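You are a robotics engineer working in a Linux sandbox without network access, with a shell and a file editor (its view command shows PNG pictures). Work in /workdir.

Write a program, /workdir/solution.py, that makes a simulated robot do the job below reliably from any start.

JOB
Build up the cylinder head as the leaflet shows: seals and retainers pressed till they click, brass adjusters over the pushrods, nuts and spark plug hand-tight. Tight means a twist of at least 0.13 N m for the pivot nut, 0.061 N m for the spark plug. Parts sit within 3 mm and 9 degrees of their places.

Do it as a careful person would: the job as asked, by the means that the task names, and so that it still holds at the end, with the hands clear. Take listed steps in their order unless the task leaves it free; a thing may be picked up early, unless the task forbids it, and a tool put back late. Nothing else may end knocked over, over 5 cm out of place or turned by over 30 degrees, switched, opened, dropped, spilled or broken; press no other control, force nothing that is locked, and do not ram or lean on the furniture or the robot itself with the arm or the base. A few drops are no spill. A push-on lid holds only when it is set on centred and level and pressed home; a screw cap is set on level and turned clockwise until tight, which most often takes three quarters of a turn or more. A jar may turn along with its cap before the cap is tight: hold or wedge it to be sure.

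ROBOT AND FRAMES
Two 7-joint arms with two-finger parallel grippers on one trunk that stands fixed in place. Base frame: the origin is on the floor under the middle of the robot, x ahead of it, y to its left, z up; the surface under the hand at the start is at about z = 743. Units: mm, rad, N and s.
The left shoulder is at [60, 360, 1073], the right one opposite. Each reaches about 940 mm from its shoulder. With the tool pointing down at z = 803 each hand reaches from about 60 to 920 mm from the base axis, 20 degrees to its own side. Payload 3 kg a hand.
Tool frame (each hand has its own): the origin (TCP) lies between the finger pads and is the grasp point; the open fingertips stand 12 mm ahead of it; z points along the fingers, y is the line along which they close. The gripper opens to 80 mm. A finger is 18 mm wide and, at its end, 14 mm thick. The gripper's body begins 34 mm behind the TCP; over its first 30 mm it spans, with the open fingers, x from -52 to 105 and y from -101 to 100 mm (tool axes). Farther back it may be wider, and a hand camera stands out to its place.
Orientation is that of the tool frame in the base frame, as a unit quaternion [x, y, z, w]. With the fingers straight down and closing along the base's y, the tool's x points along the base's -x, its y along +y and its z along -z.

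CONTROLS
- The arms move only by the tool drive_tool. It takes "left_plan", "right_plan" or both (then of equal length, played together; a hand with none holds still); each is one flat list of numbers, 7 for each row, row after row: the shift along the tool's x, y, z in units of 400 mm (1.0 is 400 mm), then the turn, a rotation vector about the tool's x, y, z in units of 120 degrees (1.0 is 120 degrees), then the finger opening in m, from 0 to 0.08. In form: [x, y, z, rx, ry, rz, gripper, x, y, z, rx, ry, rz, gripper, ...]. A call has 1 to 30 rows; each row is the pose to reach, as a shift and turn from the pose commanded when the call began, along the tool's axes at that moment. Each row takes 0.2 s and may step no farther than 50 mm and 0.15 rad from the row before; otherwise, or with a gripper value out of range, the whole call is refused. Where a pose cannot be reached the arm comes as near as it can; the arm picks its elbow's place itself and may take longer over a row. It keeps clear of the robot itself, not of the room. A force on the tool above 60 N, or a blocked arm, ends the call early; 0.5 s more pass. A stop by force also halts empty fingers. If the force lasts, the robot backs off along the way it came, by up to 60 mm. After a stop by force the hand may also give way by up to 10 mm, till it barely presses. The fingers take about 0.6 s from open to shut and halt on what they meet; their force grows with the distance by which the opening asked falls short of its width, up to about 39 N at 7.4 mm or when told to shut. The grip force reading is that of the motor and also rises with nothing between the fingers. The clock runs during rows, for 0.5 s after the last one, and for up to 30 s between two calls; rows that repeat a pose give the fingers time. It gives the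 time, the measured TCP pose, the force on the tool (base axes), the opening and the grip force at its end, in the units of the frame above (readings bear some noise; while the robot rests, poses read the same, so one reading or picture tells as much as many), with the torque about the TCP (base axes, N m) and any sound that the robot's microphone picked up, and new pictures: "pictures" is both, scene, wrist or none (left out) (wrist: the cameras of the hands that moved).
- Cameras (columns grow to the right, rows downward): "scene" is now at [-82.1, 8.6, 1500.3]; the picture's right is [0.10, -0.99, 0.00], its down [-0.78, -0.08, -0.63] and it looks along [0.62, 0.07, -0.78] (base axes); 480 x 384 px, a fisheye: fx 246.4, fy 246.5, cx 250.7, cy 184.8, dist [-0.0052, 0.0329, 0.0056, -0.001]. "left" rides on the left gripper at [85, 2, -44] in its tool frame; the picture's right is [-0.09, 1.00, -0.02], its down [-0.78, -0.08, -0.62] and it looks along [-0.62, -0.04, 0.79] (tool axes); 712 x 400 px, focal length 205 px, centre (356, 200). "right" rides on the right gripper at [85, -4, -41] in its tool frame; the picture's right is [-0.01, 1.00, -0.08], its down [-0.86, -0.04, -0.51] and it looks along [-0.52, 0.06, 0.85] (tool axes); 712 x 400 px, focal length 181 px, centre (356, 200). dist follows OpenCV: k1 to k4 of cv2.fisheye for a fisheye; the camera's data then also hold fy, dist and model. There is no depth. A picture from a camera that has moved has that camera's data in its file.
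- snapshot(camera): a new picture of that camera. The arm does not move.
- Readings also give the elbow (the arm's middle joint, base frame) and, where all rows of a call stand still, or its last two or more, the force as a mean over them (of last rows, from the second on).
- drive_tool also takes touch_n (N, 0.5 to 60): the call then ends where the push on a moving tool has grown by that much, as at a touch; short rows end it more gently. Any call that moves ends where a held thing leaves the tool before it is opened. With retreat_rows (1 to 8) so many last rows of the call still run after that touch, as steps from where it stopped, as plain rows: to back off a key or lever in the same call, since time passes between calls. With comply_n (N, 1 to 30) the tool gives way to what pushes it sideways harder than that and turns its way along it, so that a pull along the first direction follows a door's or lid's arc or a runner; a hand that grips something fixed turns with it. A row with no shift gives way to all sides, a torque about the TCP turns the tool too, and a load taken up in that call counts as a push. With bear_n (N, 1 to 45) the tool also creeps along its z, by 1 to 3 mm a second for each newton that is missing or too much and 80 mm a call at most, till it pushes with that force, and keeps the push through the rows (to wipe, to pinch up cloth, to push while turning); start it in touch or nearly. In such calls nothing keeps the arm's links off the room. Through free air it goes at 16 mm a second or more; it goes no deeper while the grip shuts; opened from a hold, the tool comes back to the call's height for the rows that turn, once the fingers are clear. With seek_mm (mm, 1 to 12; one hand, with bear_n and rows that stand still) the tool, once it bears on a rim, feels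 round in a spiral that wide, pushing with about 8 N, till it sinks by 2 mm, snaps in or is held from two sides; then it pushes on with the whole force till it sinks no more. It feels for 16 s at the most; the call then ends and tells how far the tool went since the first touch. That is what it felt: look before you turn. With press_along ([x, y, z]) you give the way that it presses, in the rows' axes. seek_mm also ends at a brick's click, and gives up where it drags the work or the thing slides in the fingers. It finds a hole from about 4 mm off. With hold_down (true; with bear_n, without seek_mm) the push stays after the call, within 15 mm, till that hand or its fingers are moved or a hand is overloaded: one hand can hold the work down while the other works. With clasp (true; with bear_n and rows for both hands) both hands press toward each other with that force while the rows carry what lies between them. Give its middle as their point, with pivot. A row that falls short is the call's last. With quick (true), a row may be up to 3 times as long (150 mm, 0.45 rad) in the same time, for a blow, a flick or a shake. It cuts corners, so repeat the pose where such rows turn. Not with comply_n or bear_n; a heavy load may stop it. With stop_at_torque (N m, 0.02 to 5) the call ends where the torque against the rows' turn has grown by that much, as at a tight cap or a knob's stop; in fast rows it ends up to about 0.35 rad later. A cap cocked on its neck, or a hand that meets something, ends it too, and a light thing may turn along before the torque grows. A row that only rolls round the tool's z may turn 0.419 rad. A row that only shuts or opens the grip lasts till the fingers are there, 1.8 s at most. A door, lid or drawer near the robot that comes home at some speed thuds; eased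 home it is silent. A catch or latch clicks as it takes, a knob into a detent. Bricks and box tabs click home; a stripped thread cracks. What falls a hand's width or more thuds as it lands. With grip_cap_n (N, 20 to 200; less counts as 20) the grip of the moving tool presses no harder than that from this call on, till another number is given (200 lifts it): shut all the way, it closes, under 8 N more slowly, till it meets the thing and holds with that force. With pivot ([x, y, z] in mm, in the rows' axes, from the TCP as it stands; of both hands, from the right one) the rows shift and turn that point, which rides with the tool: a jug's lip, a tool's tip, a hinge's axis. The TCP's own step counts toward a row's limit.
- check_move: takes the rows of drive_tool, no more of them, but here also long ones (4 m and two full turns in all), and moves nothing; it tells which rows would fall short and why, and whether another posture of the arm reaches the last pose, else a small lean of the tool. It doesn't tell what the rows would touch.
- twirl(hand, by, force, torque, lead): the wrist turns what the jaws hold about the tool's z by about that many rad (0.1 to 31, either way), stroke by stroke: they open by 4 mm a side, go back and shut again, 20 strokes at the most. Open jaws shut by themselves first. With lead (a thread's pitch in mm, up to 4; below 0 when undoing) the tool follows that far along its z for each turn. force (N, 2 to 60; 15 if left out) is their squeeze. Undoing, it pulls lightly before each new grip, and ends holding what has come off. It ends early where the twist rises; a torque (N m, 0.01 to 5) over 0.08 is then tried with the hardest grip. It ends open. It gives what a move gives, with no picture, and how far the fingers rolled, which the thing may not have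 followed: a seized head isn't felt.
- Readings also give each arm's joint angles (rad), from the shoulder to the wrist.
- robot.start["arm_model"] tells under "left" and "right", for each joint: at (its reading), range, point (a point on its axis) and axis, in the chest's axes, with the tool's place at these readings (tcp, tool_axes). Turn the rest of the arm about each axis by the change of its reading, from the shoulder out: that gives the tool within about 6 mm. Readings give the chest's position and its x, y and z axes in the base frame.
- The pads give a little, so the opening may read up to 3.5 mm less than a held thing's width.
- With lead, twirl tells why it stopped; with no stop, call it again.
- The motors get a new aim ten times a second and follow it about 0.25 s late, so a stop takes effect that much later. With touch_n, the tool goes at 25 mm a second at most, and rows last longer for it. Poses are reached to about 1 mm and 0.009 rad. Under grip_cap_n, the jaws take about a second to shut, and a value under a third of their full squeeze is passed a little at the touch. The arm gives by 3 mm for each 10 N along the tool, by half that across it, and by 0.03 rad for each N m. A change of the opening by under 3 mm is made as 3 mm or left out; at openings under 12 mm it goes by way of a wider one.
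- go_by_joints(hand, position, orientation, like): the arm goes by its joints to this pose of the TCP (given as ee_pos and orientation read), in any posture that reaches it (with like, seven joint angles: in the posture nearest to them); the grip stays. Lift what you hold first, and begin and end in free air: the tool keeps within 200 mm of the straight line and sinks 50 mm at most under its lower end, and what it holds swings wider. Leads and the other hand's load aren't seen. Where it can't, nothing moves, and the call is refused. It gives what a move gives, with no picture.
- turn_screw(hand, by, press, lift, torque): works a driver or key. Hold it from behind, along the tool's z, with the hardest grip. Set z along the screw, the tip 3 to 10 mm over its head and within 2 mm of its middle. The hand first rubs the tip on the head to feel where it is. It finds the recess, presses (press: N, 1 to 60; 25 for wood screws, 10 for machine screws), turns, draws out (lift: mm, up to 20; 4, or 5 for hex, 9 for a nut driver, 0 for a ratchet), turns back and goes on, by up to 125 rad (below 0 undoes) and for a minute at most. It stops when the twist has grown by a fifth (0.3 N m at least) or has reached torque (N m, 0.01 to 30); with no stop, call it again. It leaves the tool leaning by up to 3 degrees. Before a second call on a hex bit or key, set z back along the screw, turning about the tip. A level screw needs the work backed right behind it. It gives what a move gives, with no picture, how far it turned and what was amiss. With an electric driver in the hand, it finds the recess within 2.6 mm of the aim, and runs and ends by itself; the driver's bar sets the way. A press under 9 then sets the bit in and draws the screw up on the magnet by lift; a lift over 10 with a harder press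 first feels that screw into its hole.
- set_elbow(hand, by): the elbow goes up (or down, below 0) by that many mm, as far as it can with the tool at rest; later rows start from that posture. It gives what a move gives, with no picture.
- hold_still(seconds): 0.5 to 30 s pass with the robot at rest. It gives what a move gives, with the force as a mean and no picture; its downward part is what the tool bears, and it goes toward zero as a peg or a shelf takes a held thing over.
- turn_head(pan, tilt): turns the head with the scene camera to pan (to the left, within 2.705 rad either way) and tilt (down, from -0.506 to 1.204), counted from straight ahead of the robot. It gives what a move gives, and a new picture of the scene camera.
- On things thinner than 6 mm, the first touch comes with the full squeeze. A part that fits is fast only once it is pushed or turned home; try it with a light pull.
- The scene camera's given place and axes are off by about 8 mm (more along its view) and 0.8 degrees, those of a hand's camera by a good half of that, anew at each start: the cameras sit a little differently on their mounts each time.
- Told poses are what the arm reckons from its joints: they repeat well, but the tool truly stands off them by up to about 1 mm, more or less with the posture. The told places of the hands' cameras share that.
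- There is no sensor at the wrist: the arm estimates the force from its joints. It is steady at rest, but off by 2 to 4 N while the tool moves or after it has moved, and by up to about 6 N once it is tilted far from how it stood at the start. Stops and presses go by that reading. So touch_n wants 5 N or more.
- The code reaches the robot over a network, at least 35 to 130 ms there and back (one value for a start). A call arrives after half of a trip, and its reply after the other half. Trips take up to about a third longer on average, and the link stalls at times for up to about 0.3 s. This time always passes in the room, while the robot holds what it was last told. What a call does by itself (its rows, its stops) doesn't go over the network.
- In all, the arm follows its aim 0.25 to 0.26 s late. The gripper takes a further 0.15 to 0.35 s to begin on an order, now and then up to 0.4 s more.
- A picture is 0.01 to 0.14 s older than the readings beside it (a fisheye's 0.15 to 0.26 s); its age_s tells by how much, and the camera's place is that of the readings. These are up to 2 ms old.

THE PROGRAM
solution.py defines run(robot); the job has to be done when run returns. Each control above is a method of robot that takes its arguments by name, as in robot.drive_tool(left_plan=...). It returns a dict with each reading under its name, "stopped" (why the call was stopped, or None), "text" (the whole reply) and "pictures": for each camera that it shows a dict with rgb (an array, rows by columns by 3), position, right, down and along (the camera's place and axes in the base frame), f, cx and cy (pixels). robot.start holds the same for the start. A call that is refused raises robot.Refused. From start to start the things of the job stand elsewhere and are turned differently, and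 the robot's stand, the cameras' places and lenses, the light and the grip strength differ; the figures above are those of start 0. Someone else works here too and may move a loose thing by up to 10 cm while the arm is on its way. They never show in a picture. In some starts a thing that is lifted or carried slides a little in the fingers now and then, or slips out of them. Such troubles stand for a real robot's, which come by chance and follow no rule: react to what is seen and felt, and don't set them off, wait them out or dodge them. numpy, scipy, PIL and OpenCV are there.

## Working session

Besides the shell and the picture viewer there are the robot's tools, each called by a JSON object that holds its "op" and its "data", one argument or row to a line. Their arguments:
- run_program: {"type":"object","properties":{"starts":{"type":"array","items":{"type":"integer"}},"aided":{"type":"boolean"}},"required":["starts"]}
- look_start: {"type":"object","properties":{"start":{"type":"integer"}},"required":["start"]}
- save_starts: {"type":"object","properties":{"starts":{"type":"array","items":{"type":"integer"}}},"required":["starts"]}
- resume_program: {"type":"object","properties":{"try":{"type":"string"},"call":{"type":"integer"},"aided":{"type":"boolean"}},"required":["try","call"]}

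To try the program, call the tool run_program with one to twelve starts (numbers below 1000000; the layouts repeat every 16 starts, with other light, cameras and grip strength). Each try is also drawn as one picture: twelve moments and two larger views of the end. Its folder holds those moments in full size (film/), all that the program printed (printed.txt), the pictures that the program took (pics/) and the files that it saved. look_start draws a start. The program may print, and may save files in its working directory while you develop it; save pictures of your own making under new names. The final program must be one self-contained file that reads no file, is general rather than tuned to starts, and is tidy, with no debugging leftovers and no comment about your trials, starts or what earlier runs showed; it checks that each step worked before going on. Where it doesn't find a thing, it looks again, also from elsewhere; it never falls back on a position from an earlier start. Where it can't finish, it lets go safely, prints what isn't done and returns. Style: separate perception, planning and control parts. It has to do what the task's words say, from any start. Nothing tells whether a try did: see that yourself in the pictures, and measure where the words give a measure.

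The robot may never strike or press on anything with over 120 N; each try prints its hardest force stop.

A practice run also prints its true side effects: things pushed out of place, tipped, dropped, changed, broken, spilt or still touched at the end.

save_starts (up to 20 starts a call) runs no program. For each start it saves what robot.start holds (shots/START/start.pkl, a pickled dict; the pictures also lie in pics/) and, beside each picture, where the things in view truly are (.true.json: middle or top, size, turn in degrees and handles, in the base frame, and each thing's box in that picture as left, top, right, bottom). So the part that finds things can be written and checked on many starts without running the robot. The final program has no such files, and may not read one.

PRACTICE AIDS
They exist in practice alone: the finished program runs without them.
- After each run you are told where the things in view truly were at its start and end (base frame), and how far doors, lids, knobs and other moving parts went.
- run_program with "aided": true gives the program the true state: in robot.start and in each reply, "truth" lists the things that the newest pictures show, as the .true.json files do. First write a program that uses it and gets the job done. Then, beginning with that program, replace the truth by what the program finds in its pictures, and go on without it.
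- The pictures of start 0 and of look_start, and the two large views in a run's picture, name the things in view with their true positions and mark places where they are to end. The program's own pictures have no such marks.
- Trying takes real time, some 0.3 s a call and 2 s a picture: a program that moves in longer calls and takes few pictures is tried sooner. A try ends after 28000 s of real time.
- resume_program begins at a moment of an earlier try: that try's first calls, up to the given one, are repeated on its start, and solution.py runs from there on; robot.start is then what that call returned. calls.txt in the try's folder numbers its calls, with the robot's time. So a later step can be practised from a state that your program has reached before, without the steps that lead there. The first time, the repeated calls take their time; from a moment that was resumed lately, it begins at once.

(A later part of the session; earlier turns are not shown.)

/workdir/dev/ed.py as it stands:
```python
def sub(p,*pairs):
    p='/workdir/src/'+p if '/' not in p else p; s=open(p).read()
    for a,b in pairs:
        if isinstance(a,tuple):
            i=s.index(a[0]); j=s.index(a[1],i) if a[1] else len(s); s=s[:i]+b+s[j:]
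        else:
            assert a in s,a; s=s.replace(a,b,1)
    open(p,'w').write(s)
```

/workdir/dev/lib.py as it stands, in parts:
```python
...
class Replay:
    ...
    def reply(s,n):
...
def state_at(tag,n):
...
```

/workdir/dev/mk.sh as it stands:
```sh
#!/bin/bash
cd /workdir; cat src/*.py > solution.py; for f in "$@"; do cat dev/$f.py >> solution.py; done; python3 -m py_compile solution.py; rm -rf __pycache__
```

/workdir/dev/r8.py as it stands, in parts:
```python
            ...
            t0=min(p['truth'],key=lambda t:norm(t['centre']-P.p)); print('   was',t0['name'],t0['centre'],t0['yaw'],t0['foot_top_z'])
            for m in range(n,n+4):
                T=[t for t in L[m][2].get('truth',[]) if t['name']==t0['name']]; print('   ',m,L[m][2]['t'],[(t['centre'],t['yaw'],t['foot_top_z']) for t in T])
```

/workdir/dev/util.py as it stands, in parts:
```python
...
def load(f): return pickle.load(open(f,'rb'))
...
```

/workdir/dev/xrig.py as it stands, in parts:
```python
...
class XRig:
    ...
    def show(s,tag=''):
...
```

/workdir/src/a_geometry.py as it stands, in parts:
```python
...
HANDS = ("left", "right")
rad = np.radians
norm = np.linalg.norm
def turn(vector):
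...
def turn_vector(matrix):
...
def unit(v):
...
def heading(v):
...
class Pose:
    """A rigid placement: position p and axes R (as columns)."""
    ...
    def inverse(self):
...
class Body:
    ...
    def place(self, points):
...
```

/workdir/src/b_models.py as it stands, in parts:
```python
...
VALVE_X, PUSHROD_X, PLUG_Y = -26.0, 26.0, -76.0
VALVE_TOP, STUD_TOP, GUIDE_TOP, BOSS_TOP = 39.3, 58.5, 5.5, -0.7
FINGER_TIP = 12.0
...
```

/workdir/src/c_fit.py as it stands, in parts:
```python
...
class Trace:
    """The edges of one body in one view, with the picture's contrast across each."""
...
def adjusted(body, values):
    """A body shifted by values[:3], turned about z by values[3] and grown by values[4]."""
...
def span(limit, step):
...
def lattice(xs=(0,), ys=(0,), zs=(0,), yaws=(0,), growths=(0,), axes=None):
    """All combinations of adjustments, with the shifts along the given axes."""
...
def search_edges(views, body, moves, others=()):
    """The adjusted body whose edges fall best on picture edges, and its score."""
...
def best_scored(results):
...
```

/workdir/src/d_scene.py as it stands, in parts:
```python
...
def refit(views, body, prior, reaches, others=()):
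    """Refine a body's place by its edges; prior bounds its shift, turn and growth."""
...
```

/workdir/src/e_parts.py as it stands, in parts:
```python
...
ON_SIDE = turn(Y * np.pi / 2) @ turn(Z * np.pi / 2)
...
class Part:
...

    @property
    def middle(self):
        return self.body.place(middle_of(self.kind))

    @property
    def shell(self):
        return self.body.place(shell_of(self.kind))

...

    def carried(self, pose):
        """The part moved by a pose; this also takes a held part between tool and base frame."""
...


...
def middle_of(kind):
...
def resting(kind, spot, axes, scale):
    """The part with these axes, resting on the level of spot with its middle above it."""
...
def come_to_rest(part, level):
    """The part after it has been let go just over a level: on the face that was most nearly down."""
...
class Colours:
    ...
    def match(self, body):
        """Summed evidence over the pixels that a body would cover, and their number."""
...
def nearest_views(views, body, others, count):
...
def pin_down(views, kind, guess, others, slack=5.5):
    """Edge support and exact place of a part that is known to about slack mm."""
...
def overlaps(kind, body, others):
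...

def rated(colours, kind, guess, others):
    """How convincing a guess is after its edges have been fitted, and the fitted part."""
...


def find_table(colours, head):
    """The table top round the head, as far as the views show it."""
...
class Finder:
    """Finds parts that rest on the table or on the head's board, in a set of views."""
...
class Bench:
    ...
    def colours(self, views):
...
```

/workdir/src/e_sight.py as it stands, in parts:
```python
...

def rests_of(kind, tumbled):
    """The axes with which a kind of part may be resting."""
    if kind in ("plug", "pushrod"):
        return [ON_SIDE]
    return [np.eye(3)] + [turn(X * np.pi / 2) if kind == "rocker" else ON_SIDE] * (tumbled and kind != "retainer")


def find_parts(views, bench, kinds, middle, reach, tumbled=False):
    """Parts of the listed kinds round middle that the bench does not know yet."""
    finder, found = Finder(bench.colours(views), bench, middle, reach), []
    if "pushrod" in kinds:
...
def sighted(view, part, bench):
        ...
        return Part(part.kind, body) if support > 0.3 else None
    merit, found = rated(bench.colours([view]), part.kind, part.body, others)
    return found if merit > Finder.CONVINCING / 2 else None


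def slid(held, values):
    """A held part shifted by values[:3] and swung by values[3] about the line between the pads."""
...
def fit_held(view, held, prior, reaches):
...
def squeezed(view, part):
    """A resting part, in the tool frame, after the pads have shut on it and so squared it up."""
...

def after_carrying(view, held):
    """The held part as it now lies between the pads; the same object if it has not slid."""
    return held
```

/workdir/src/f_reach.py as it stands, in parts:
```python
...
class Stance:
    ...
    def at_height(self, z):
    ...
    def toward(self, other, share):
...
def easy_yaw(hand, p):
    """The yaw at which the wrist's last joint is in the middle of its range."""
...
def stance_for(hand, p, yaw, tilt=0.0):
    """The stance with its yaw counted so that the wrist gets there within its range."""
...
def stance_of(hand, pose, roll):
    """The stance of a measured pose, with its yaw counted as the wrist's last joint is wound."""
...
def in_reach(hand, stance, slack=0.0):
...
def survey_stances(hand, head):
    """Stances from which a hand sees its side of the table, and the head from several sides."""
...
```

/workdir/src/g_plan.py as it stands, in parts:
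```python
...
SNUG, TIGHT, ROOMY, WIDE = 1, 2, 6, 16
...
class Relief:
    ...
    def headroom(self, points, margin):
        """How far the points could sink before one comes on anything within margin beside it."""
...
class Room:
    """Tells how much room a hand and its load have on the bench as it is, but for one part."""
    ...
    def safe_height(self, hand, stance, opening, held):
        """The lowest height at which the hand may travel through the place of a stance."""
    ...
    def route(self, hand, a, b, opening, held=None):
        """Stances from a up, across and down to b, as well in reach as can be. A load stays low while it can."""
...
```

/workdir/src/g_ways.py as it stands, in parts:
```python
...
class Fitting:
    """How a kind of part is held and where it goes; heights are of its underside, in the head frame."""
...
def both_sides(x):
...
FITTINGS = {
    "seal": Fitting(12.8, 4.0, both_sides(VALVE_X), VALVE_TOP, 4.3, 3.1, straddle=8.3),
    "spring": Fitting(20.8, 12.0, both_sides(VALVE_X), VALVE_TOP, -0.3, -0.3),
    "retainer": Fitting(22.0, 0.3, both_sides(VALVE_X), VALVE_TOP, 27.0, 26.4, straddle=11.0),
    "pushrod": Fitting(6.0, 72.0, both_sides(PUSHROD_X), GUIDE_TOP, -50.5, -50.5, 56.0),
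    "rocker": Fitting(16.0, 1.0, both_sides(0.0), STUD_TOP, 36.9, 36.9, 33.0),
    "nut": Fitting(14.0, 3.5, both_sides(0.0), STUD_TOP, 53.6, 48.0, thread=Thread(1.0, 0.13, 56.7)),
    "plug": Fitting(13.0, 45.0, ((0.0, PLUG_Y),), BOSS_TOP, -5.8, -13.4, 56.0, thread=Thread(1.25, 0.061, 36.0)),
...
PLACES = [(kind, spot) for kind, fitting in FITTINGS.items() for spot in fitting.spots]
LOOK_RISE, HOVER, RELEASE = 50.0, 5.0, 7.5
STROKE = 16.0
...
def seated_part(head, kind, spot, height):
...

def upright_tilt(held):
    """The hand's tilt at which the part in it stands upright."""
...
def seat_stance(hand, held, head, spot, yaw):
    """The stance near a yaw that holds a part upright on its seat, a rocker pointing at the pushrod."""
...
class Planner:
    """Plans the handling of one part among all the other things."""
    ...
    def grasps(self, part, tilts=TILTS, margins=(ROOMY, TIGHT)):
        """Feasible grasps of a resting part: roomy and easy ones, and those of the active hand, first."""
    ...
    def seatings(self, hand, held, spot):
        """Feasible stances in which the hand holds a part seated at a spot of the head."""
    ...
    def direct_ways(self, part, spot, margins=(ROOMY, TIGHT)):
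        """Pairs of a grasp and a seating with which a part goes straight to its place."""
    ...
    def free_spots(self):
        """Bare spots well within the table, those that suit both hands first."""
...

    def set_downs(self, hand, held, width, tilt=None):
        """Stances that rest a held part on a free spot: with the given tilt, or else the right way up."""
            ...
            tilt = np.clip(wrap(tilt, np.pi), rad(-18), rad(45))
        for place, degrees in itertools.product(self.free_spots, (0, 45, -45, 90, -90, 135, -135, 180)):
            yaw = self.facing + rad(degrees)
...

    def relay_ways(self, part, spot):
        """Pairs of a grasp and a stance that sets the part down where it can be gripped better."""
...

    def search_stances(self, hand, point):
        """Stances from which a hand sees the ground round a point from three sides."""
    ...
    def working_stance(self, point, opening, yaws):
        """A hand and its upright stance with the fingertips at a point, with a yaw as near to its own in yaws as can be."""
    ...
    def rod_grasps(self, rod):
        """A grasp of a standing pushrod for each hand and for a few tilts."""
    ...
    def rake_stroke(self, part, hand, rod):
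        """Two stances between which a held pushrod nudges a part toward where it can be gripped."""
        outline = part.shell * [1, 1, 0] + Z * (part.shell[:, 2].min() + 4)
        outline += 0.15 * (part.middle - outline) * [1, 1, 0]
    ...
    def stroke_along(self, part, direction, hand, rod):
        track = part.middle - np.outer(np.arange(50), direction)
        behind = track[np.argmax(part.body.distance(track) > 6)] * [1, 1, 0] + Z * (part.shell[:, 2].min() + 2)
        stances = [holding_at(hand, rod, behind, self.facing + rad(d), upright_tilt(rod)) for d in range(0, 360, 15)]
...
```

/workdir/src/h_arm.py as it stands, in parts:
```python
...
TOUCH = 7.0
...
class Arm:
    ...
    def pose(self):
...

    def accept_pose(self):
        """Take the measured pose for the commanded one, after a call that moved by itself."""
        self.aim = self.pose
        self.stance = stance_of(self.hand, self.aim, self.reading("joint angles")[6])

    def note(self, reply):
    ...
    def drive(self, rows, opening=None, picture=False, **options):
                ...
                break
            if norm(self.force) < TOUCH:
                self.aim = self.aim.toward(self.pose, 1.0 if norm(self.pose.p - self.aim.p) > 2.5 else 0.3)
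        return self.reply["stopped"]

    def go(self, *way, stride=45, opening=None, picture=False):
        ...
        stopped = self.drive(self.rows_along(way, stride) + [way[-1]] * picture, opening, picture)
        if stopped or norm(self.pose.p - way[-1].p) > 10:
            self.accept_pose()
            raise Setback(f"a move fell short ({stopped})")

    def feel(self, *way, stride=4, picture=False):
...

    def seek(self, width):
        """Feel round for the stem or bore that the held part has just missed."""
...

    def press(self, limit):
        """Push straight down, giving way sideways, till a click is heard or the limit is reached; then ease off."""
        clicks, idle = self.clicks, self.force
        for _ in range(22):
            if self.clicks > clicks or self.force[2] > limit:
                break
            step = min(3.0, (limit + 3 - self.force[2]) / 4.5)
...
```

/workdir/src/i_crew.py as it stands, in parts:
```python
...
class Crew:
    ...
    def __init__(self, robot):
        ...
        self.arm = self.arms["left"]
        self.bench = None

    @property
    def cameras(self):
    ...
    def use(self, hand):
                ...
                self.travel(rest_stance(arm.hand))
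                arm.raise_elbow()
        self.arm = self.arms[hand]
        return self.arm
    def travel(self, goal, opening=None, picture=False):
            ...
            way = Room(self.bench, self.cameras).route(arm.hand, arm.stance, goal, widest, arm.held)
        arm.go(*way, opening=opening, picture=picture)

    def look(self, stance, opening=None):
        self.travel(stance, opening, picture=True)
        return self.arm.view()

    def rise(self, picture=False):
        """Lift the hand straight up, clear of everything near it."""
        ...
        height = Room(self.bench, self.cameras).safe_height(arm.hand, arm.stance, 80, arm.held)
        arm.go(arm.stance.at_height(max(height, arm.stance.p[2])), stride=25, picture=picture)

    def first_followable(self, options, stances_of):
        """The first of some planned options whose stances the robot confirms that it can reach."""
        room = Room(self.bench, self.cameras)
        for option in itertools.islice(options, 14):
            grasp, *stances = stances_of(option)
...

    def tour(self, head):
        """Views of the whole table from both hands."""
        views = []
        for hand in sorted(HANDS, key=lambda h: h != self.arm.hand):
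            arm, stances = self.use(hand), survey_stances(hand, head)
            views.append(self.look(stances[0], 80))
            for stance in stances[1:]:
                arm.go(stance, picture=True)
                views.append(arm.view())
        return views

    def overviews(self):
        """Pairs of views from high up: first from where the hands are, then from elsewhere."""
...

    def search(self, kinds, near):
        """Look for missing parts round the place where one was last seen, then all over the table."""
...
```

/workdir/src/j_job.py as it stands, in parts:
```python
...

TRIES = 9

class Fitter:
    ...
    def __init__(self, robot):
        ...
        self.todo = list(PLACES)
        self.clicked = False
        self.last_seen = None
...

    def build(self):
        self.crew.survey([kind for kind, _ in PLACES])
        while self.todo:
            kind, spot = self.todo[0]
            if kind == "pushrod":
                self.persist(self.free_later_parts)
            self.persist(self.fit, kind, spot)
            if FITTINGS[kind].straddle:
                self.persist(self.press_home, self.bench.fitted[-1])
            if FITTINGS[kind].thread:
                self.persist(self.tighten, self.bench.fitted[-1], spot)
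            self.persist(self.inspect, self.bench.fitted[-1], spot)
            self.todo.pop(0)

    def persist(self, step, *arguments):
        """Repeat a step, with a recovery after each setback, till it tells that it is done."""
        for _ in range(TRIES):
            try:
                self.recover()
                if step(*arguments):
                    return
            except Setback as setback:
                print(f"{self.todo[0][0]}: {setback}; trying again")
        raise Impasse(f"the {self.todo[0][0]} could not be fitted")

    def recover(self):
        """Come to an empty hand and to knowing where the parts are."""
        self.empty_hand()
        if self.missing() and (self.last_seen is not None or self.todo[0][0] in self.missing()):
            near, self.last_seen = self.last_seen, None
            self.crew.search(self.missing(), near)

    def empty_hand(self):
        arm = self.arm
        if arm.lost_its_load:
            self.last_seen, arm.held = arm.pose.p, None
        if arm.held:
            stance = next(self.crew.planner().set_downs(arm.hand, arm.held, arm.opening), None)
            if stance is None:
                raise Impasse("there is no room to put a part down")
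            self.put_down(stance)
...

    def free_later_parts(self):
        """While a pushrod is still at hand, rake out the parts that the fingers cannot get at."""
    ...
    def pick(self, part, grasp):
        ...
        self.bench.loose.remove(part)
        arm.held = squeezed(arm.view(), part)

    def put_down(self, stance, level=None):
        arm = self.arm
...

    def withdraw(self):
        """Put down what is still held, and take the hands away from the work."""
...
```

View /workdir/v/a.png

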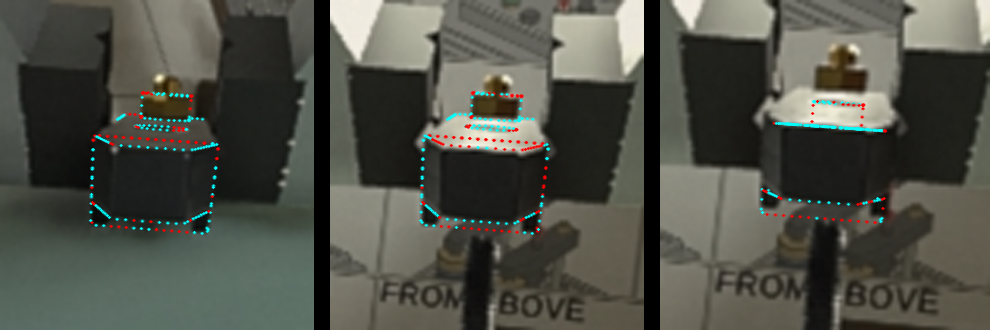

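```bash
cd /workdir/dev; sed -i 's/range(n,n+4)/range(n,n+2)/' r8.py; python3 r8.py 59; python3 calls.py 54 186 200 | cut -c1-120; python3 calls.py 59 154 180 | cut -c1-100; python3 - <<'E'
import pickle,glob
for d in sorted(glob.glob('/workdir/runs/016*/log.pkl')):
    L=pickle.load(open(d,'rb')); print(d[18:-8],' '.join(('%.1f'%r['fingers rolled'])+('!' if r['stopped'] else '') for n,k,r in L if n=='twirl'),'maxq1',max(abs(r[h+'_joint angles'][0]) for n,k,r in L for h in('left','right') if h+'_joint angles' in r))
E
```

```text
59 158 row 5 dt 1.5 z [ 14.  41.  81. 122. 149. 162.] at [511.4, 85.3, 871.5] grip 34.3
   was rocker arm [511.0, 85.0, 745.0] 64.0 [735.0, 754.0]
    158 340.3 [([649.0, 215.0, 869.0], -80.0, [860.0, 878.0]), ([495.0, 58.0, 745.0], 39.0, [735.0, 754.0])]
    159 342.6 [([649.0, 215.0, 869.0], -80.0, [860.0, 878.0]), ([495.0, 58.0, 745.0], 39.0, [735.0, 754.0])]
186 check_move right hand would fall short: row 9, 10 (row 9: joint 7 at its end (1 is at the shoulder); short by 7.0 mm
187 check_move right hand would fall short: row 9 (row 9: joint 7 at its end (1 is at the shoulder); short by 5.0 mm and
188 check_move right hand would fall short: row 9 (row 9: joint 7 at its end (1 is at the shoulder); short by 5.0 mm and
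189 check_move every row is in reach
190 drive r 22 t356 726.4 -246.0 804.2 F 2 0 0 op 79.5 P   
191 drive r 15 t360 727.2 -244.4 753.1 F 2 -1 4 op 79.5 P   
192 drive r 2 t362 727.3 -244.0 753.1 F 2 -1 5 op 61.0 P   
193 drive r 22 t367 622.6 -44.7 767.9 F 1 0 2 op 32.2  the held thing left the tool  
194 drive r 8 t370 597.8 -27.9 908.9 F 1 0 0 op 79.5 P   
195 drive r 14 t373 602.0 -66.3 909.3 F 0 1 1 op 79.5 P   
196 check_move every row is in reach
197 drive r 7 t376 624.7 -45.2 801.4 F 0 -1 0 op 32.9 P   
198 drive r 14 t380 624.4 -44.4 751.2 F 1 0 3 op 32.9 P   
199 drive r 2 t381 624.3 -44.4 751.2 F 1 0 3 op 14.1 P   
200 drive r 27 t387 607.4 -349.3 898.9 F 2 2 1 op 14.1 P   
154 check_move every row is in reach
155 drive l 16 t334 510.6 86.9 797.6 F 1 0 1 op 34.2 P   
156 drive l 15 t338 511.2 84.6 747.8 F 0 0 3 op 34.2 P   
157 drive l 2 t339 511.0 84.1 747.8 F -1 -1 3 op 16.0 P   
158 drive l 28 t340 511.4 85.3 871.5 F 1 -1 0 op 0.0 P the held thing left the tool  
159 drive l 8 t343 481.5 79.6 905.8 F 1 0 0 op 79.4 P   
160 drive l 14 t346 501.4 113.7 905.7 F 1 0 0 op 79.4 P   
161 drive l 22 t351 500.9 57.5 905.7 F 0 -1 0 op 79.4 P   
162 check_move left hand would fall short: row 5, 6, 7 (row 5: joint 7 at its end (1 is at the shoul
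163 check_move left hand would fall short: row 5, 6, 7 (row 5: joint 7 at its end (1 is at the shoul
164 check_move left hand would fall short: row 5, 6, 7 (row 5: joint 2, 7 at its end (1 is at the sh
165 check_move left hand would fall short: row 5, 6, 7 (row 5: joint 2, 7 at its end (1 is at the sh
166 check_move left hand would fall short: row 5, 6, 7 (row 5: joint 2, 7 at its end (1 is at the sh
167 check_move left hand would fall short: row 5, 6, 7 (row 5: joint 2, 7 at its end (1 is at the sh
168 check_move left hand would fall short: row 3, 4, 5, 8, 9, 10, 11 (row 3: joint 7 at its end (1 i
169 check_move left hand would fall short: row 3, 4, 5, 8, 9, 10, 11 (row 3: joint 7 at its end (1 i
170 check_move left hand would fall short: row 5, 6, 7 (row 5: joint 2, 7 at its end (1 is at the sh
171 check_move left hand would fall short: row 5, 6, 7 (row 5: joint 2, 7 at its end (1 is at the sh
172 check_move left hand would fall short: row 5, 6, 7 (row 5: joint 2, 7 at its end (1 is at the sh
173 check_move left hand would fall short: row 5, 6, 7 (row 5: joint 2, 7 at its end (1 is at the sh
174 drive l 15 t357 329.5 540.1 1109.1 F 1 0 0 op 79.4    
175 set_e l 0 t358 329.4 540.1 1109.8 F 0 -1 0 op 79.4  by=250   
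176 check_move every row is in reach
177 drive r 20 t363 495.4 58.6 799.2 F 2 -1 1 op 34.9 P   
178 drive r 15 t367 494.1 60.4 749.5 F 1 1 2 op 34.9 P   
179 drive r 2 t368 494.2 60.3 749.6 F 1 1 2 op 16.0 P   
180 drive r 25 t374 659.0 170.3 913.0 F -1 0 0 op 16.0 P   
start48 12.6 12.6 12.6 6.9! 0.0! 12.6 12.6 12.6 6.9! 0.0! 12.6 12.6 12.6 7.2! 0.4! maxq1 2.185
start49  maxq1 0.909
start50 12.6 12.6 12.6 1.5! 0.0! 12.6 12.6 12.6 1.9! 0.0! 12.6 12.6 12.6 0.2! 0.0! maxq1 1.227
start53  maxq1 0.716
start54 12.6 12.6 12.6 6.8! 0.0! 12.6 12.6 12.6 6.8! 0.0! 12.6 12.6 12.6 5.6! 0.2! maxq1 1.592
start55  maxq1 2.553
start57 12.6 12.6 11.7! 0.0! 12.6 12.6 11.7! 0.0! 12.6 12.6 12.6 4.4! 0.2! maxq1 1.623
start59 12.6 12.6 12.6 0.7! 0.0! 12.6 12.6 12.6 0.7! 0.0! 12.6 12.6 8.0! 0.0! maxq1 1.475
start63 12.6 12.6 8.4! 1.0! 12.6 12.6 8.4! 0.0! 12.6 12.6 7.2! 0.2! maxq1 1.555
```

```bash
cd /workdir/dev; cat > x.py <<'E'
from ed import sub
sub('e_parts.py',
 (('def rated(','def find_table'),'''def appraisals(colours, kind, guess, others, slack=5.5):
    """(edge support, colour evidence, part) after a guess has been fitted; a rocker is tried both ways round."""
    near = nearest_views([c.view for c in colours], guess, others, 5)
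    middle = Pose(guess.place(middle_of(kind)))
    for flip in (0, np.pi)[:bool(near) * (2 if kind == "rocker" else 1)]:
        turned = replace(guess, pose=middle.turned(Z * flip) @ middle.inverse() @ guess.pose)
        support, body = pin_down(near, kind, turned, others, slack)
        total, area = sum(c.match(body) for c in colours if c.view in near)
        yield support, total / (area + 5), Part(kind, body)


def rated(colours, kind, guess, others):
    """How convincing a guess is, and the part fitted to it."""
    results = [(0.0, None)]
    if not overlaps(kind, replace(guess, scale=0.6 * guess.scale), others):
        results += [(min(support - 0.2, 0.35) * min(colour, 0.8), part)
                    for support, colour, part in appraisals(colours, kind, guess, others)
                    if support > 0.3 and not overlaps(kind, part.body, others)]
    return best_scored(results)


'''))
sub('e_sight.py',
 (('def rests_of','def find_parts'),'''def rests_of(kind, tumbled):
    """The axes with which a kind of part may be resting."""
    if kind in ("plug", "pushrod"):
        return [ON_SIDE]
    if kind == "rocker" and tumbled:
        return [np.eye(3), turn(X * np.pi / 2), turn(-X * np.pi / 2), turn(-Y * 0.12) @ turn(X * np.pi)]
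    return [np.eye(3), ON_SIDE] if tumbled and kind != "retainer" else [np.eye(3)]


'''),
 ('''    merit, found = rated(bench.colours([view]), part.kind, part.body, others)
    return found if merit > Finder.CONVINCING / 2 else None
''','''    colours = bench.colours([view])
    results = [(support + colour / 4 - slack / 100, found) for slack in (5.5, 14)
               for support, colour, found in appraisals(colours, part.kind, part.body, others, slack)]
    return best_scored([(0.32, None), *results])[1]


def head_in_view(view, bench, *screens):
    """The head's place as one close view has it, which takes in the errors of the arm's present posture."""
    return refit([view], bench.head, (1, 1, 1), (2, 1.5), [part.body for part in (*bench.fitted, *screens)])[1]


def seen_on_head(view, bench, home):
    """The part that was fitted last, as it really sits at or over its home; None if it does not show."""
    head = head_in_view(view, bench)
    others, error = [head] + [part.body for part in bench.fitted[:-1]], head.pose.p - bench.head.pose.p
    turns = {"nut": (0, -20, 20), "plug": (0, -20, 20), "rocker": (0, -9, 9, -18, 18)}.get(home.kind, (0,))
    results = [(0.38, None)]
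    for rise, degrees in itertools.product((0, 3, 6, 9, 12), turns):
        guess = adjusted(home.body, np.append(error + Z * rise, rad(degrees)))
        support, body = refit([view], guess, (0.4, 0.4, 1, 0.1), (3, 1.5), others)
        if Trace(view, body, 2, others).shown > 0.25:
            results.append((support - 0.04 * (rise > 0), Part(home.kind, adjusted(body, -error))))
    return best_scored(results)[1]
'''),
 (('def after_carrying',None),'''def after_carrying(view, held):
    """The held part as it now lies between the pads; the same object if it has not slid."""
    support, _ = fit_held(view, held, (0.5, 0.3, 0.05, 1e-4), (2, 1.5))
    if support > 0.38:
        return held
    moves = lattice(span(9, 0.7), (0,), span(8, 0.7) + 5, axes=view.tool.R)
    swung = (slid(held, np.array([0, 0, 0, swing])).carried(view.tool) for swing in span(0.375, 0.075))
    _, body = best_scored(search_edges([view], part.body, moves) for part in swung)
    better, moved = fit_held(view, Part(held.kind, body).carried(view.tool.inverse()), (0.8, 0.3, 0.8, 0.04), (2, 1.5))
    return moved if better > support + 0.18 else held


'''))
sub('g_ways.py',
 ('Fitting(12.8, 4.0','Fitting(12.4, 4.0'),('Fitting(20.8, 12.0, both_sides(VALVE_X), VALVE_TOP, -0.3, -0.3)','Fitting(20.5, 12.0, both_sides(VALVE_X), VALVE_TOP, -0.6, -0.6)'),
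 ('Fitting(22.0, 0.3','Fitting(21.5, 0.3'),('Fitting(14.0, 3.5','Fitting(13.8, 3.5'),
 (('    def set_downs','        for place, degrees'),'''    def set_downs(self, hand, held, width, tilt):
        """Stances with a given tilt that rest a held part on a free spot."""
'''),
 (('    def relay_ways','    def search_stances'),'''    def improves(self, part, released, spot):
        """Whether a part that is let go ends fit to be taken to its place, or at least more upright."""
        after = come_to_rest(released, self.bench.level)
        if after.body.pose.R[2] @ released.body.pose.R[2] < 0.85 or np.ptp(after.shell[:, 2]) > 32:
            return False
        return after.body.pose.R[2, 2] > part.body.pose.R[2, 2] + 0.5 or any(self.direct_ways(after, spot, [ROOMY]))

    def relay_ways(self, part, spot):
        """Pairs of a grasp and a stance that sets the part down where or how it can be gripped better."""
        hopeless = set()
        tumbled = part.kind not in ("plug", "pushrod") and part.body.pose.R[2, 2] < 0.5
        for righting in (True, False)[not tumbled:]:
            for grasp in self.grasps(part, (45, -24, -18) if righting else self.TILTS):
                tilt = rad(-21 if grasp.stance.tilt > 0 else 45) if righting else grasp.stance.tilt
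                key = grasp.hand, round(tilt, 2), round(grasp.width), righting and upright_tilt(grasp.held) > 0
                if key not in hopeless:
                    stances = (s for s in self.set_downs(grasp.hand, grasp.held, grasp.width, tilt)
                               if tumbled > righting or self.improves(part, grasp.held.carried(s.pose), spot))
                    stances = list(itertools.islice(stances, 2))
                    yield from ((grasp, stance) for stance in stances)
                    if not stances:
                        hopeless.add(key)

    def inspection_stances(self, hand, point, yaw):
        """Stances close over a point on the head, from several sides."""
        for degrees in (0, 40, -40, 80, -80):
            stance = stance_for(hand, point, yaw + rad(degrees))
            stance = stance.at_height(self.room.safe_height(hand, stance, 50, None))
            if in_reach(hand, stance, slack=-5):
                yield stance

'''),
 ('''        outline = part.shell * [1, 1, 0]''','''        part = come_to_rest(part, part.middle[2] - self.room.relief.headroom(part.middle[None], 0))
        outline = part.shell * [1, 1, 0]'''),
 ('Z * (part.shell[:, 2].min() + 2)','Z * (part.shell[:, 2].min() + 2.5)'))
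sub('h_arm.py',
 ('''            if norm(self.force) < TOUCH:
                self.aim = self.aim.toward(self.pose, 1.0 if norm(self.pose.p - self.aim.p) > 2.5 else 0.3)
''',''),
 ('''        if stopped or norm(self.pose.p - way[-1].p) > 10:
            self.accept_pose()
            raise Setback(f"a move fell short ({stopped})")
''','''        miss = way[-1].pose.inverse() @ self.pose
        if norm(self.force) < 2 * TOUCH:
            self.aim = self.aim.toward(self.pose, 1.0 if norm(miss.p) > 2.5 else 0.3)
        if stopped or norm(miss.p) > 10 or norm(turn_vector(miss.R)) > 0.1:
            self.stance = self.measured
            raise Setback(f"a move fell short ({stopped})")
'''),
 ('''    def accept_pose(self):
        """Take the measured pose for the commanded one, after a call that moved by itself."""
        self.aim = self.pose
        self.stance = stance_of(self.hand, self.aim, self.reading("joint angles")[6])
''','''    def accept_pose(self):
        """Take the measured pose for the commanded one, after a call that moved by itself."""
        self.aim, self.stance = self.pose, self.measured
'''),
 ('''    @property
    def opening(self):''','''    @property
    def measured(self):
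        return stance_of(self.hand, self.pose, self.reading("joint angles")[6])

    @property
    def opening(self):'''),
 (('    def seek','    def press'),'''    def insert(self, height, near):
        """Lower the held part, feeling round for its stem or bore; gives whether it came near the height."""
        for width in (3, 5, 0):
            self.feel(self.stance.at_height(height - 4), stride=3)
            if self.pose.p[2] - height < near:
                return True
            if width:
                down = [float(n) for n in -self.aim.R[2]]
                outcome = self.drive([self.stance] * 8, bear_n=9, seek_mm=width, press_along=down)
                near += 1.5 * ("held from two sides" in str(outcome))
                self.accept_pose()
        return False

'''),
 ('''    def press(self, limit):
        """Push straight down, giving way sideways, till a click is heard or the limit is reached; then ease off."""
        clicks, idle = self.clicks, self.force
        for _ in range(22):
            if self.clicks > clicks or self.force[2] > limit:
''','''    def press(self, limit, depth):
        """Push down, giving way sideways, till a click, the limit of force or the depth; then ease off."""
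        clicks, floor = self.clicks, self.stance.moved(-Z * depth)
        self.feel(floor, stride=3)
        idle = self.force
        for _ in range(22):
            if self.clicks > clicks or self.force[2] > limit or self.pose.p[2] < floor.p[2]:
'''))
sub('i_crew.py',
 ('''                arm.raise_elbow()
''',''),
 ('''        arm.go(*way, opening=opening, picture=picture)
''','''        arm.go(*way, opening=opening, picture=picture)
        if not arm.held:
            arm.raise_elbow()
'''),
 ('def rise(self, picture=False)','def rise(self)'),(', stride=25, picture=picture)',', stride=25)'),
 (('        room = Room(self.bench, self.cameras)\n        for option','    def tour'),'''        room, refusals = Room(self.bench, self.cameras), Counter()
        for option in itertools.islice(options, 200):
            grasp, stance = option[:2]
            key = grasp.hand, round(4 * grasp.stance.yaw), round(4 * stance.yaw)
            if refusals[key] < 2 and refusals.total() < 30:
                arm = self.use(grasp.hand)
                way = room.route(arm.hand, arm.stance, grasp.stance, grasp.opening)
                if arm.can_follow(way + room.route(arm.hand, grasp.stance, stance, grasp.opening, grasp.held)):
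                    return option
                refusals[key] += 1
        return None

'''),
 ('def first_followable(self, options, stances_of):','def first_followable(self, options):'),
 ('The first of some planned options whose stances the robot confirms that it can reach.','The first (grasp, stance, ...) for which the robot confirms that it can get to both.'),
 (('    def tour','    def overviews'),'''    def tour(self, head):
        """Views of the whole table from both hands, from other places each time."""
        views, shift = [], head.pose.R @ next(self.tour_shifts)
        for hand in sorted(HANDS, key=lambda h: h != self.arm.hand):
            arm = self.use(hand)
            for index, stance in enumerate(survey_stances(hand, adjusted(head, shift))):
                (arm.go if index and not self.bench else self.travel)(stance, opening=80, picture=True)
                views.append(arm.view())
        return views

'''),
 ('''        self.bench = None
''','''        self.bench = None
        self.tour_shifts = itertools.cycle([(0, 0, 0), (60, 0, 0), (0, 90, 0), (0, -90, 0), (-50, 0, 0)])
'''),
 ('def search(self, kinds, near):','def search(self, kinds, near=None):'))
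sub('j_job.py',
 ('TRIES = 9','TRIES = 16'),
 (('        self.clicked = False','    @property'),'''        self.fast = False  # whether the part that was set in last has clicked or come tight
        self.last_seen = None  # of a part that has gone missing
        self.taken_from = None  # the stance at which the held part was gripped, and the level it stood on

'''),
 (('    def build','    def free_later_parts'),'''    def build(self):
        self.crew.survey([kind for kind, _ in PLACES])
        if self.missing():
            self.crew.search(self.missing())
        while self.todo:
            if self.todo[0][0] == "pushrod":
                self.persist(self.free_later_parts)
            self.persist(self.advance, *self.todo[0])
            self.todo.pop(0)

    def persist(self, step, *arguments):
        """Repeat a step, with a recovery after each setback, till it tells that it is done."""
        for _ in range(TRIES):
            try:
                self.recover()
                if step(*arguments):
                    return
            except Setback as setback:
                print(f"{self.todo[0][0]}: {setback}; trying again")
        raise Impasse(f"the {self.todo[0][0]} could not be fitted")

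    def recover(self):
        """Come to an empty hand and to knowing where the parts are."""
        self.empty_hand()
        if self.last_seen is not None:
            near, self.last_seen = self.last_seen, None
            self.crew.search(self.missing(), near)

    def empty_hand(self):
        """Put a part that is still held back where it was, or else on a free spot."""
        arm = self.arm
        if arm.lost_its_load:
            self.last_seen, arm.held = arm.pose.p, None
        if arm.held:
            home, level = self.taken_from
            self.crew.travel(home.moved(Z * 42))
            if arm.insert(home.p[2], 12):
                return self.let_go(level)
            for stance in self.crew.planner().set_downs(arm.hand, arm.held, arm.opening, home.tilt):
                return self.put_down(stance)
            raise Setback("there is no room to put it down")

    def advance(self, kind, spot):
        """Take the next step with a part; gives True once it is seen in its place and is fast."""
        fitting = FITTINGS[kind]
        if len(self.bench.fitted) + len(self.todo) == len(PLACES):
            self.fit(kind, spot)
            return False
        self.inspect(spot)
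        if self.fast:
            return True
        self.fast = self.tighten(kind, spot) if fitting.thread else self.press_home(kind, spot)
        return False

    def fit(self, kind, spot):
        """Set a part of the kind in at the spot, or else find one or make one easier to take."""
        planners = {part: self.crew.planner(part) for part in self.loose(kind)}
        for part, planner in planners.items():
            if way := self.crew.first_followable(planner.direct_ways(part, spot)):
                self.pick(part, way[0])
                return self.set_in(spot, way[1].yaw)
        for part, planner in planners.items():
            if way := self.crew.first_followable(planner.relay_ways(part, spot)):
                self.pick(part, way[0])
                return self.put_down(way[1])
        return self.rake(next(iter(planners))) if planners else self.crew.search(self.missing())

'''),
 ('''        arm.held = squeezed(arm.view(), part)
''','''        arm.held, self.taken_from = squeezed(arm.view(), part), (arm.stance, part.shell[:, 2].min())
'''),
 (('    def put_down','    def withdraw'),'''    def put_down(self, stance):
        self.crew.travel(stance.moved(Z * 20))
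        self.arm.feel(stance.moved(-Z * 8), stride=3)
        self.let_go(self.bench.level)

    def let_go(self, level):
        arm = self.arm
        self.bench.loose.append(come_to_rest(arm.held.carried(arm.pose), level))
        arm.release(arm.opening + 11)
        self.crew.rise()

    def line_up(self, spot, yaw):
        """Bring the held part just over its stem or bore; gives the stance that will seat it."""
        arm, head, fitting = self.arm, self.bench.head, FITTINGS[self.arm.held.kind]
        over = Z * ((fitting.mouth - fitting.seated) * head.scale + HOVER)
        for _ in range(2):
            seat = seat_stance(arm.hand, arm.held, head, spot, yaw)
            self.crew.travel(seat.moved(over + 14 * Z))
            arm.feel(seat.moved(over), picture=True)
            view, before = arm.view(), arm.held
            arm.held = after_carrying(view, before)
            if arm.held is before:
                break
            print(f"the {before.kind} has slid in the fingers")
            yaws = [stance.yaw for stance in self.crew.planner().seatings(arm.hand, arm.held, spot)]
            if not yaws:
                raise Setback("it sits awry in the fingers")
            yaw = min(yaws, key=lambda other: abs(other - seat.yaw))
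        seat = seat_stance(arm.hand, arm.held, head_in_view(view, self.bench, arm.held.carried(view.tool)), spot, yaw)
        arm.feel(seat.moved(over - 2 * Z), stride=1)
        return seat

    def set_in(self, spot, yaw):
        arm, kind = self.arm, self.arm.held.kind
        fitting, head = FITTINGS[kind], self.bench.head
        seat, clicks, went_in = self.line_up(spot, yaw), arm.clicks, False
        with suppress(Setback):
            went_in = arm.insert(seat.p[2], min((fitting.mouth - fitting.seated) / 2 + 0.3, 5.0))
        if not (went_in or arm.clicks > clicks or arm.lost_its_load):
            raise Setback("it did not go in")
        self.bench.fitted.append(seated_part(head, kind, spot, fitting.seated))
        arm.release(fitting.width * head.scale + RELEASE)
        self.fast = arm.clicks > clicks if fitting.straddle else not fitting.thread

    def inspect(self, spot):
        """Make sure by eye that the part that was set in last sits as it should by now."""
        bench, part, seen = self.bench, self.bench.fitted[-1], None
        fitting = FITTINGS[part.kind]
        home = seated_part(bench.head, part.kind, spot, fitting.final)
        due = home if self.fast else seated_part(bench.head, part.kind, spot, fitting.seated)
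        self.crew.rise()
        for stance in self.crew.planner().inspection_stances(self.arm.hand, home.middle, self.arm.stance.yaw):
            seen = seen_on_head(self.crew.look(stance, 50), bench, home) or seen
            if seen and sits_well(seen, due, 2.5 if self.fast else 5.5):
                part.body = due.body
                return
        if seen and fitting.thread:
            self.fast = False
            return
        bench.fitted.pop()
        if seen:
            bench.loose.insert(0, seen)
            raise Setback("it sits askew or too high")
        self.last_seen = home.middle
        raise Setback("it is not on the head")

    def press_home(self, kind, spot):
        """Press on the part's top with both fingertips; gives whether it has clicked."""
        part, fitting, scale = self.bench.fitted[-1], FITTINGS[kind], self.bench.head.scale
        top, wide = [*spot, fitting.seated + 2 * middle_of(kind)[2]], fitting.straddle * scale + 9
        yaws = dict.fromkeys(HANDS, self.arm.stance.yaw)
        hand, stance = self.crew.planner(part).working_stance(self.bench.head.place(top), wide, yaws)
        arm = self.crew.use(hand)
        head, clicks = head_in_view(self.crew.look(stance.moved(Z * 30), wide), self.bench), arm.clicks
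        if arm.feel(replace(stance, p=head.place(top) + Z * (FINGER_TIP + 3))) > 4:
            raise Setback("the fingers met something")
        arm.release(fitting.straddle * scale + 1.2)
        arm.press(51, 8)
        return arm.clicks > clicks

    def tighten(self, kind, spot):
        """Screw a nut or the plug down from above; gives whether it came tight."""
        head, fitting, thread = self.bench.head, FITTINGS[kind], FITTINGS[kind].thread
        opening, tips = fitting.width * head.scale + 12, head.place([*spot, thread.tips])
        yaws = {hand: easy_yaw(hand, tips) for hand in HANDS}
        hand, stance = self.crew.planner(self.bench.fitted[-1]).working_stance(tips, opening, yaws)
        arm = self.crew.use(hand)
        head = head_in_view(self.crew.look(stance.moved(Z * 30), opening), self.bench)
        left, lead = fitting.seated - fitting.final, thread.pitch * head.scale
        for _ in range(6):
            tips = head.place([*spot, thread.tips + np.clip(left, 0, 2 * thread.pitch)])
            if arm.feel(replace(stance, p=tips + Z * FINGER_TIP)) > 4:
                raise Setback("the fingers met something")
            turned, tight = arm.twirl(4 * np.pi, 1.6 * thread.tight, lead * (left > 0))
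            left -= thread.pitch * turned / (2 * np.pi)
            if tight:
                arm.twirl(1.5, 2.2 * thread.tight, 0)
                return True
        return False

    def rake(self, part):
        """Nudge a part out into the open with a pushrod, and put that back."""
        planner = self.crew.planner(part)
        options = ((grasp, stroke[0], rod) for rod in self.loose("pushrod")
                   for grasp in self.crew.planner(rod).rod_grasps(rod)
                   if (stroke := planner.rake_stroke(part, grasp.hand, grasp.held)))
        option = self.crew.first_followable(options)
        if option is None:
            raise Impasse(f"a {part.kind} lies where the hands cannot get at it")
        grasp, lookout, rod = option
        self.pick(rod, grasp)
        arm = self.arm
        for _ in range(20):
            part.body = self.look_at(part, self.crew.look(lookout.moved(Z * 30))).body
            stroke = not any(planner.grasps(part, [0], [ROOMY])) and planner.rake_stroke(part, arm.hand, arm.held)
            if not stroke:
                break
            start, lookout = stroke
            self.crew.travel(start.moved(Z * 30))
            if arm.feel(start, stride=5) < 4:
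                height = arm.pose.p[2] + 2 * bool(arm.reply["stopped"] or arm.force[2] > TOUCH)
                left = arm.feel(start.at_height(height), lookout.at_height(height), stride=5)
                part.body = part.carried(Pose(max(STROKE - left, 0) * unit(lookout.p - start.p))).body
        self.empty_hand()

'''))
sub('g_ways.py',('''def upright_tilt(held):''','''def sits_well(seen, due, leeway):
    """Whether a part stands no more than leeway over where it is due, and a rocker straight."""
    skew = heading(due.body.pose.R.T @ seen.body.pose.R[:, 0]) * (seen.kind == "rocker")
    return seen.middle[2] - due.middle[2] < leeway and abs(skew) < rad(5)


def upright_tilt(held):'''))
E
python3 x.py && ./mk.sh rec && python3 --version; grep -n "lead" ../runs/016_start63/calls.txt | head -2; python3 - <<'E'
import pickle
L=pickle.load(open('/workdir/runs/016_start63/log.pkl','rb'))
print({(str(r['stopped'])[-170:]) for n,k,r in L if 'seek_mm' in k})
E
```

```text
Python 3.13.15
{'stopped in row 8 (right hand): it sank and bears again, or is held from two sides; the commanded pose is now the measured one'}
```

```bash
cd /workdir/dev; cat > x.py <<'E'
from ed import sub
sub('j_job.py',('lead * (left > 0))','lead)'),('2.2 * thread.tight, 0)','2.2 * thread.tight, lead)'))
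E
python3 x.py; ./mk.sh rec; cat > t10.py <<'E'
from lib import *
b,cams=state_at(63,20); rng=np.random.default_rng(1)
spot=Planner(b,cams).free_spots[3]
for kind in ('rocker','seal','spring','nut','pushrod'):
  for axes in rests_of(kind,True)[kind!='pushrod':]:
    part=Part(kind,resting(kind,spot-Z,turn(Z*rng.uniform(0,6))@axes,b.head.scale)); out=[]; t=time.time()
    for i in range(6):
        b.loose.append(part); P=Planner(b,cams,part,'left'); b.loose.pop(); sp=FITTINGS[kind].spots[0]
        if any(P.direct_ways(part,sp)): out.append('direct'); break
        w=next(P.relay_ways(part,sp),None)
        if not w: out.append('none'); break
        part=come_to_rest(w[0].held.carried(w[1].pose),b.level); out.append((w[0].hand,round(w[0].width),round(np.degrees(w[0].stance.tilt)),round(np.degrees(w[1].tilt)),round(part.body.pose.R[2,2])))
    print(kind,out,round(time.time()-t,1))
E
python3 t10.py
```

```text
rocker [('left', 63, -18, 45, 1), 'direct'] 0.3
rocker [('left', 63, -18, 45, 1), 'direct'] 0.3
rocker [('left', 63, -18, 45, 0), ('left', 63, -18, 45, 1), 'direct'] 1.1
seal [('left', 12, 0, 0, 0), ('left', 12, 0, 0, 0), ('left', 12, 0, 0, 0), ('left', 12, 0, 0, 0), ('left', 12, 0, 0, 0), ('left', 12, 0, 0, 0)] 1.1
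spring [('left', 19, -18, 45, 1), 'direct'] 0.2
nut [('right', 13, 45, -21, 1), 'direct'] 0.3
pushrod [('left', 6, 0, 0, 0), 'direct'] 0.2
```

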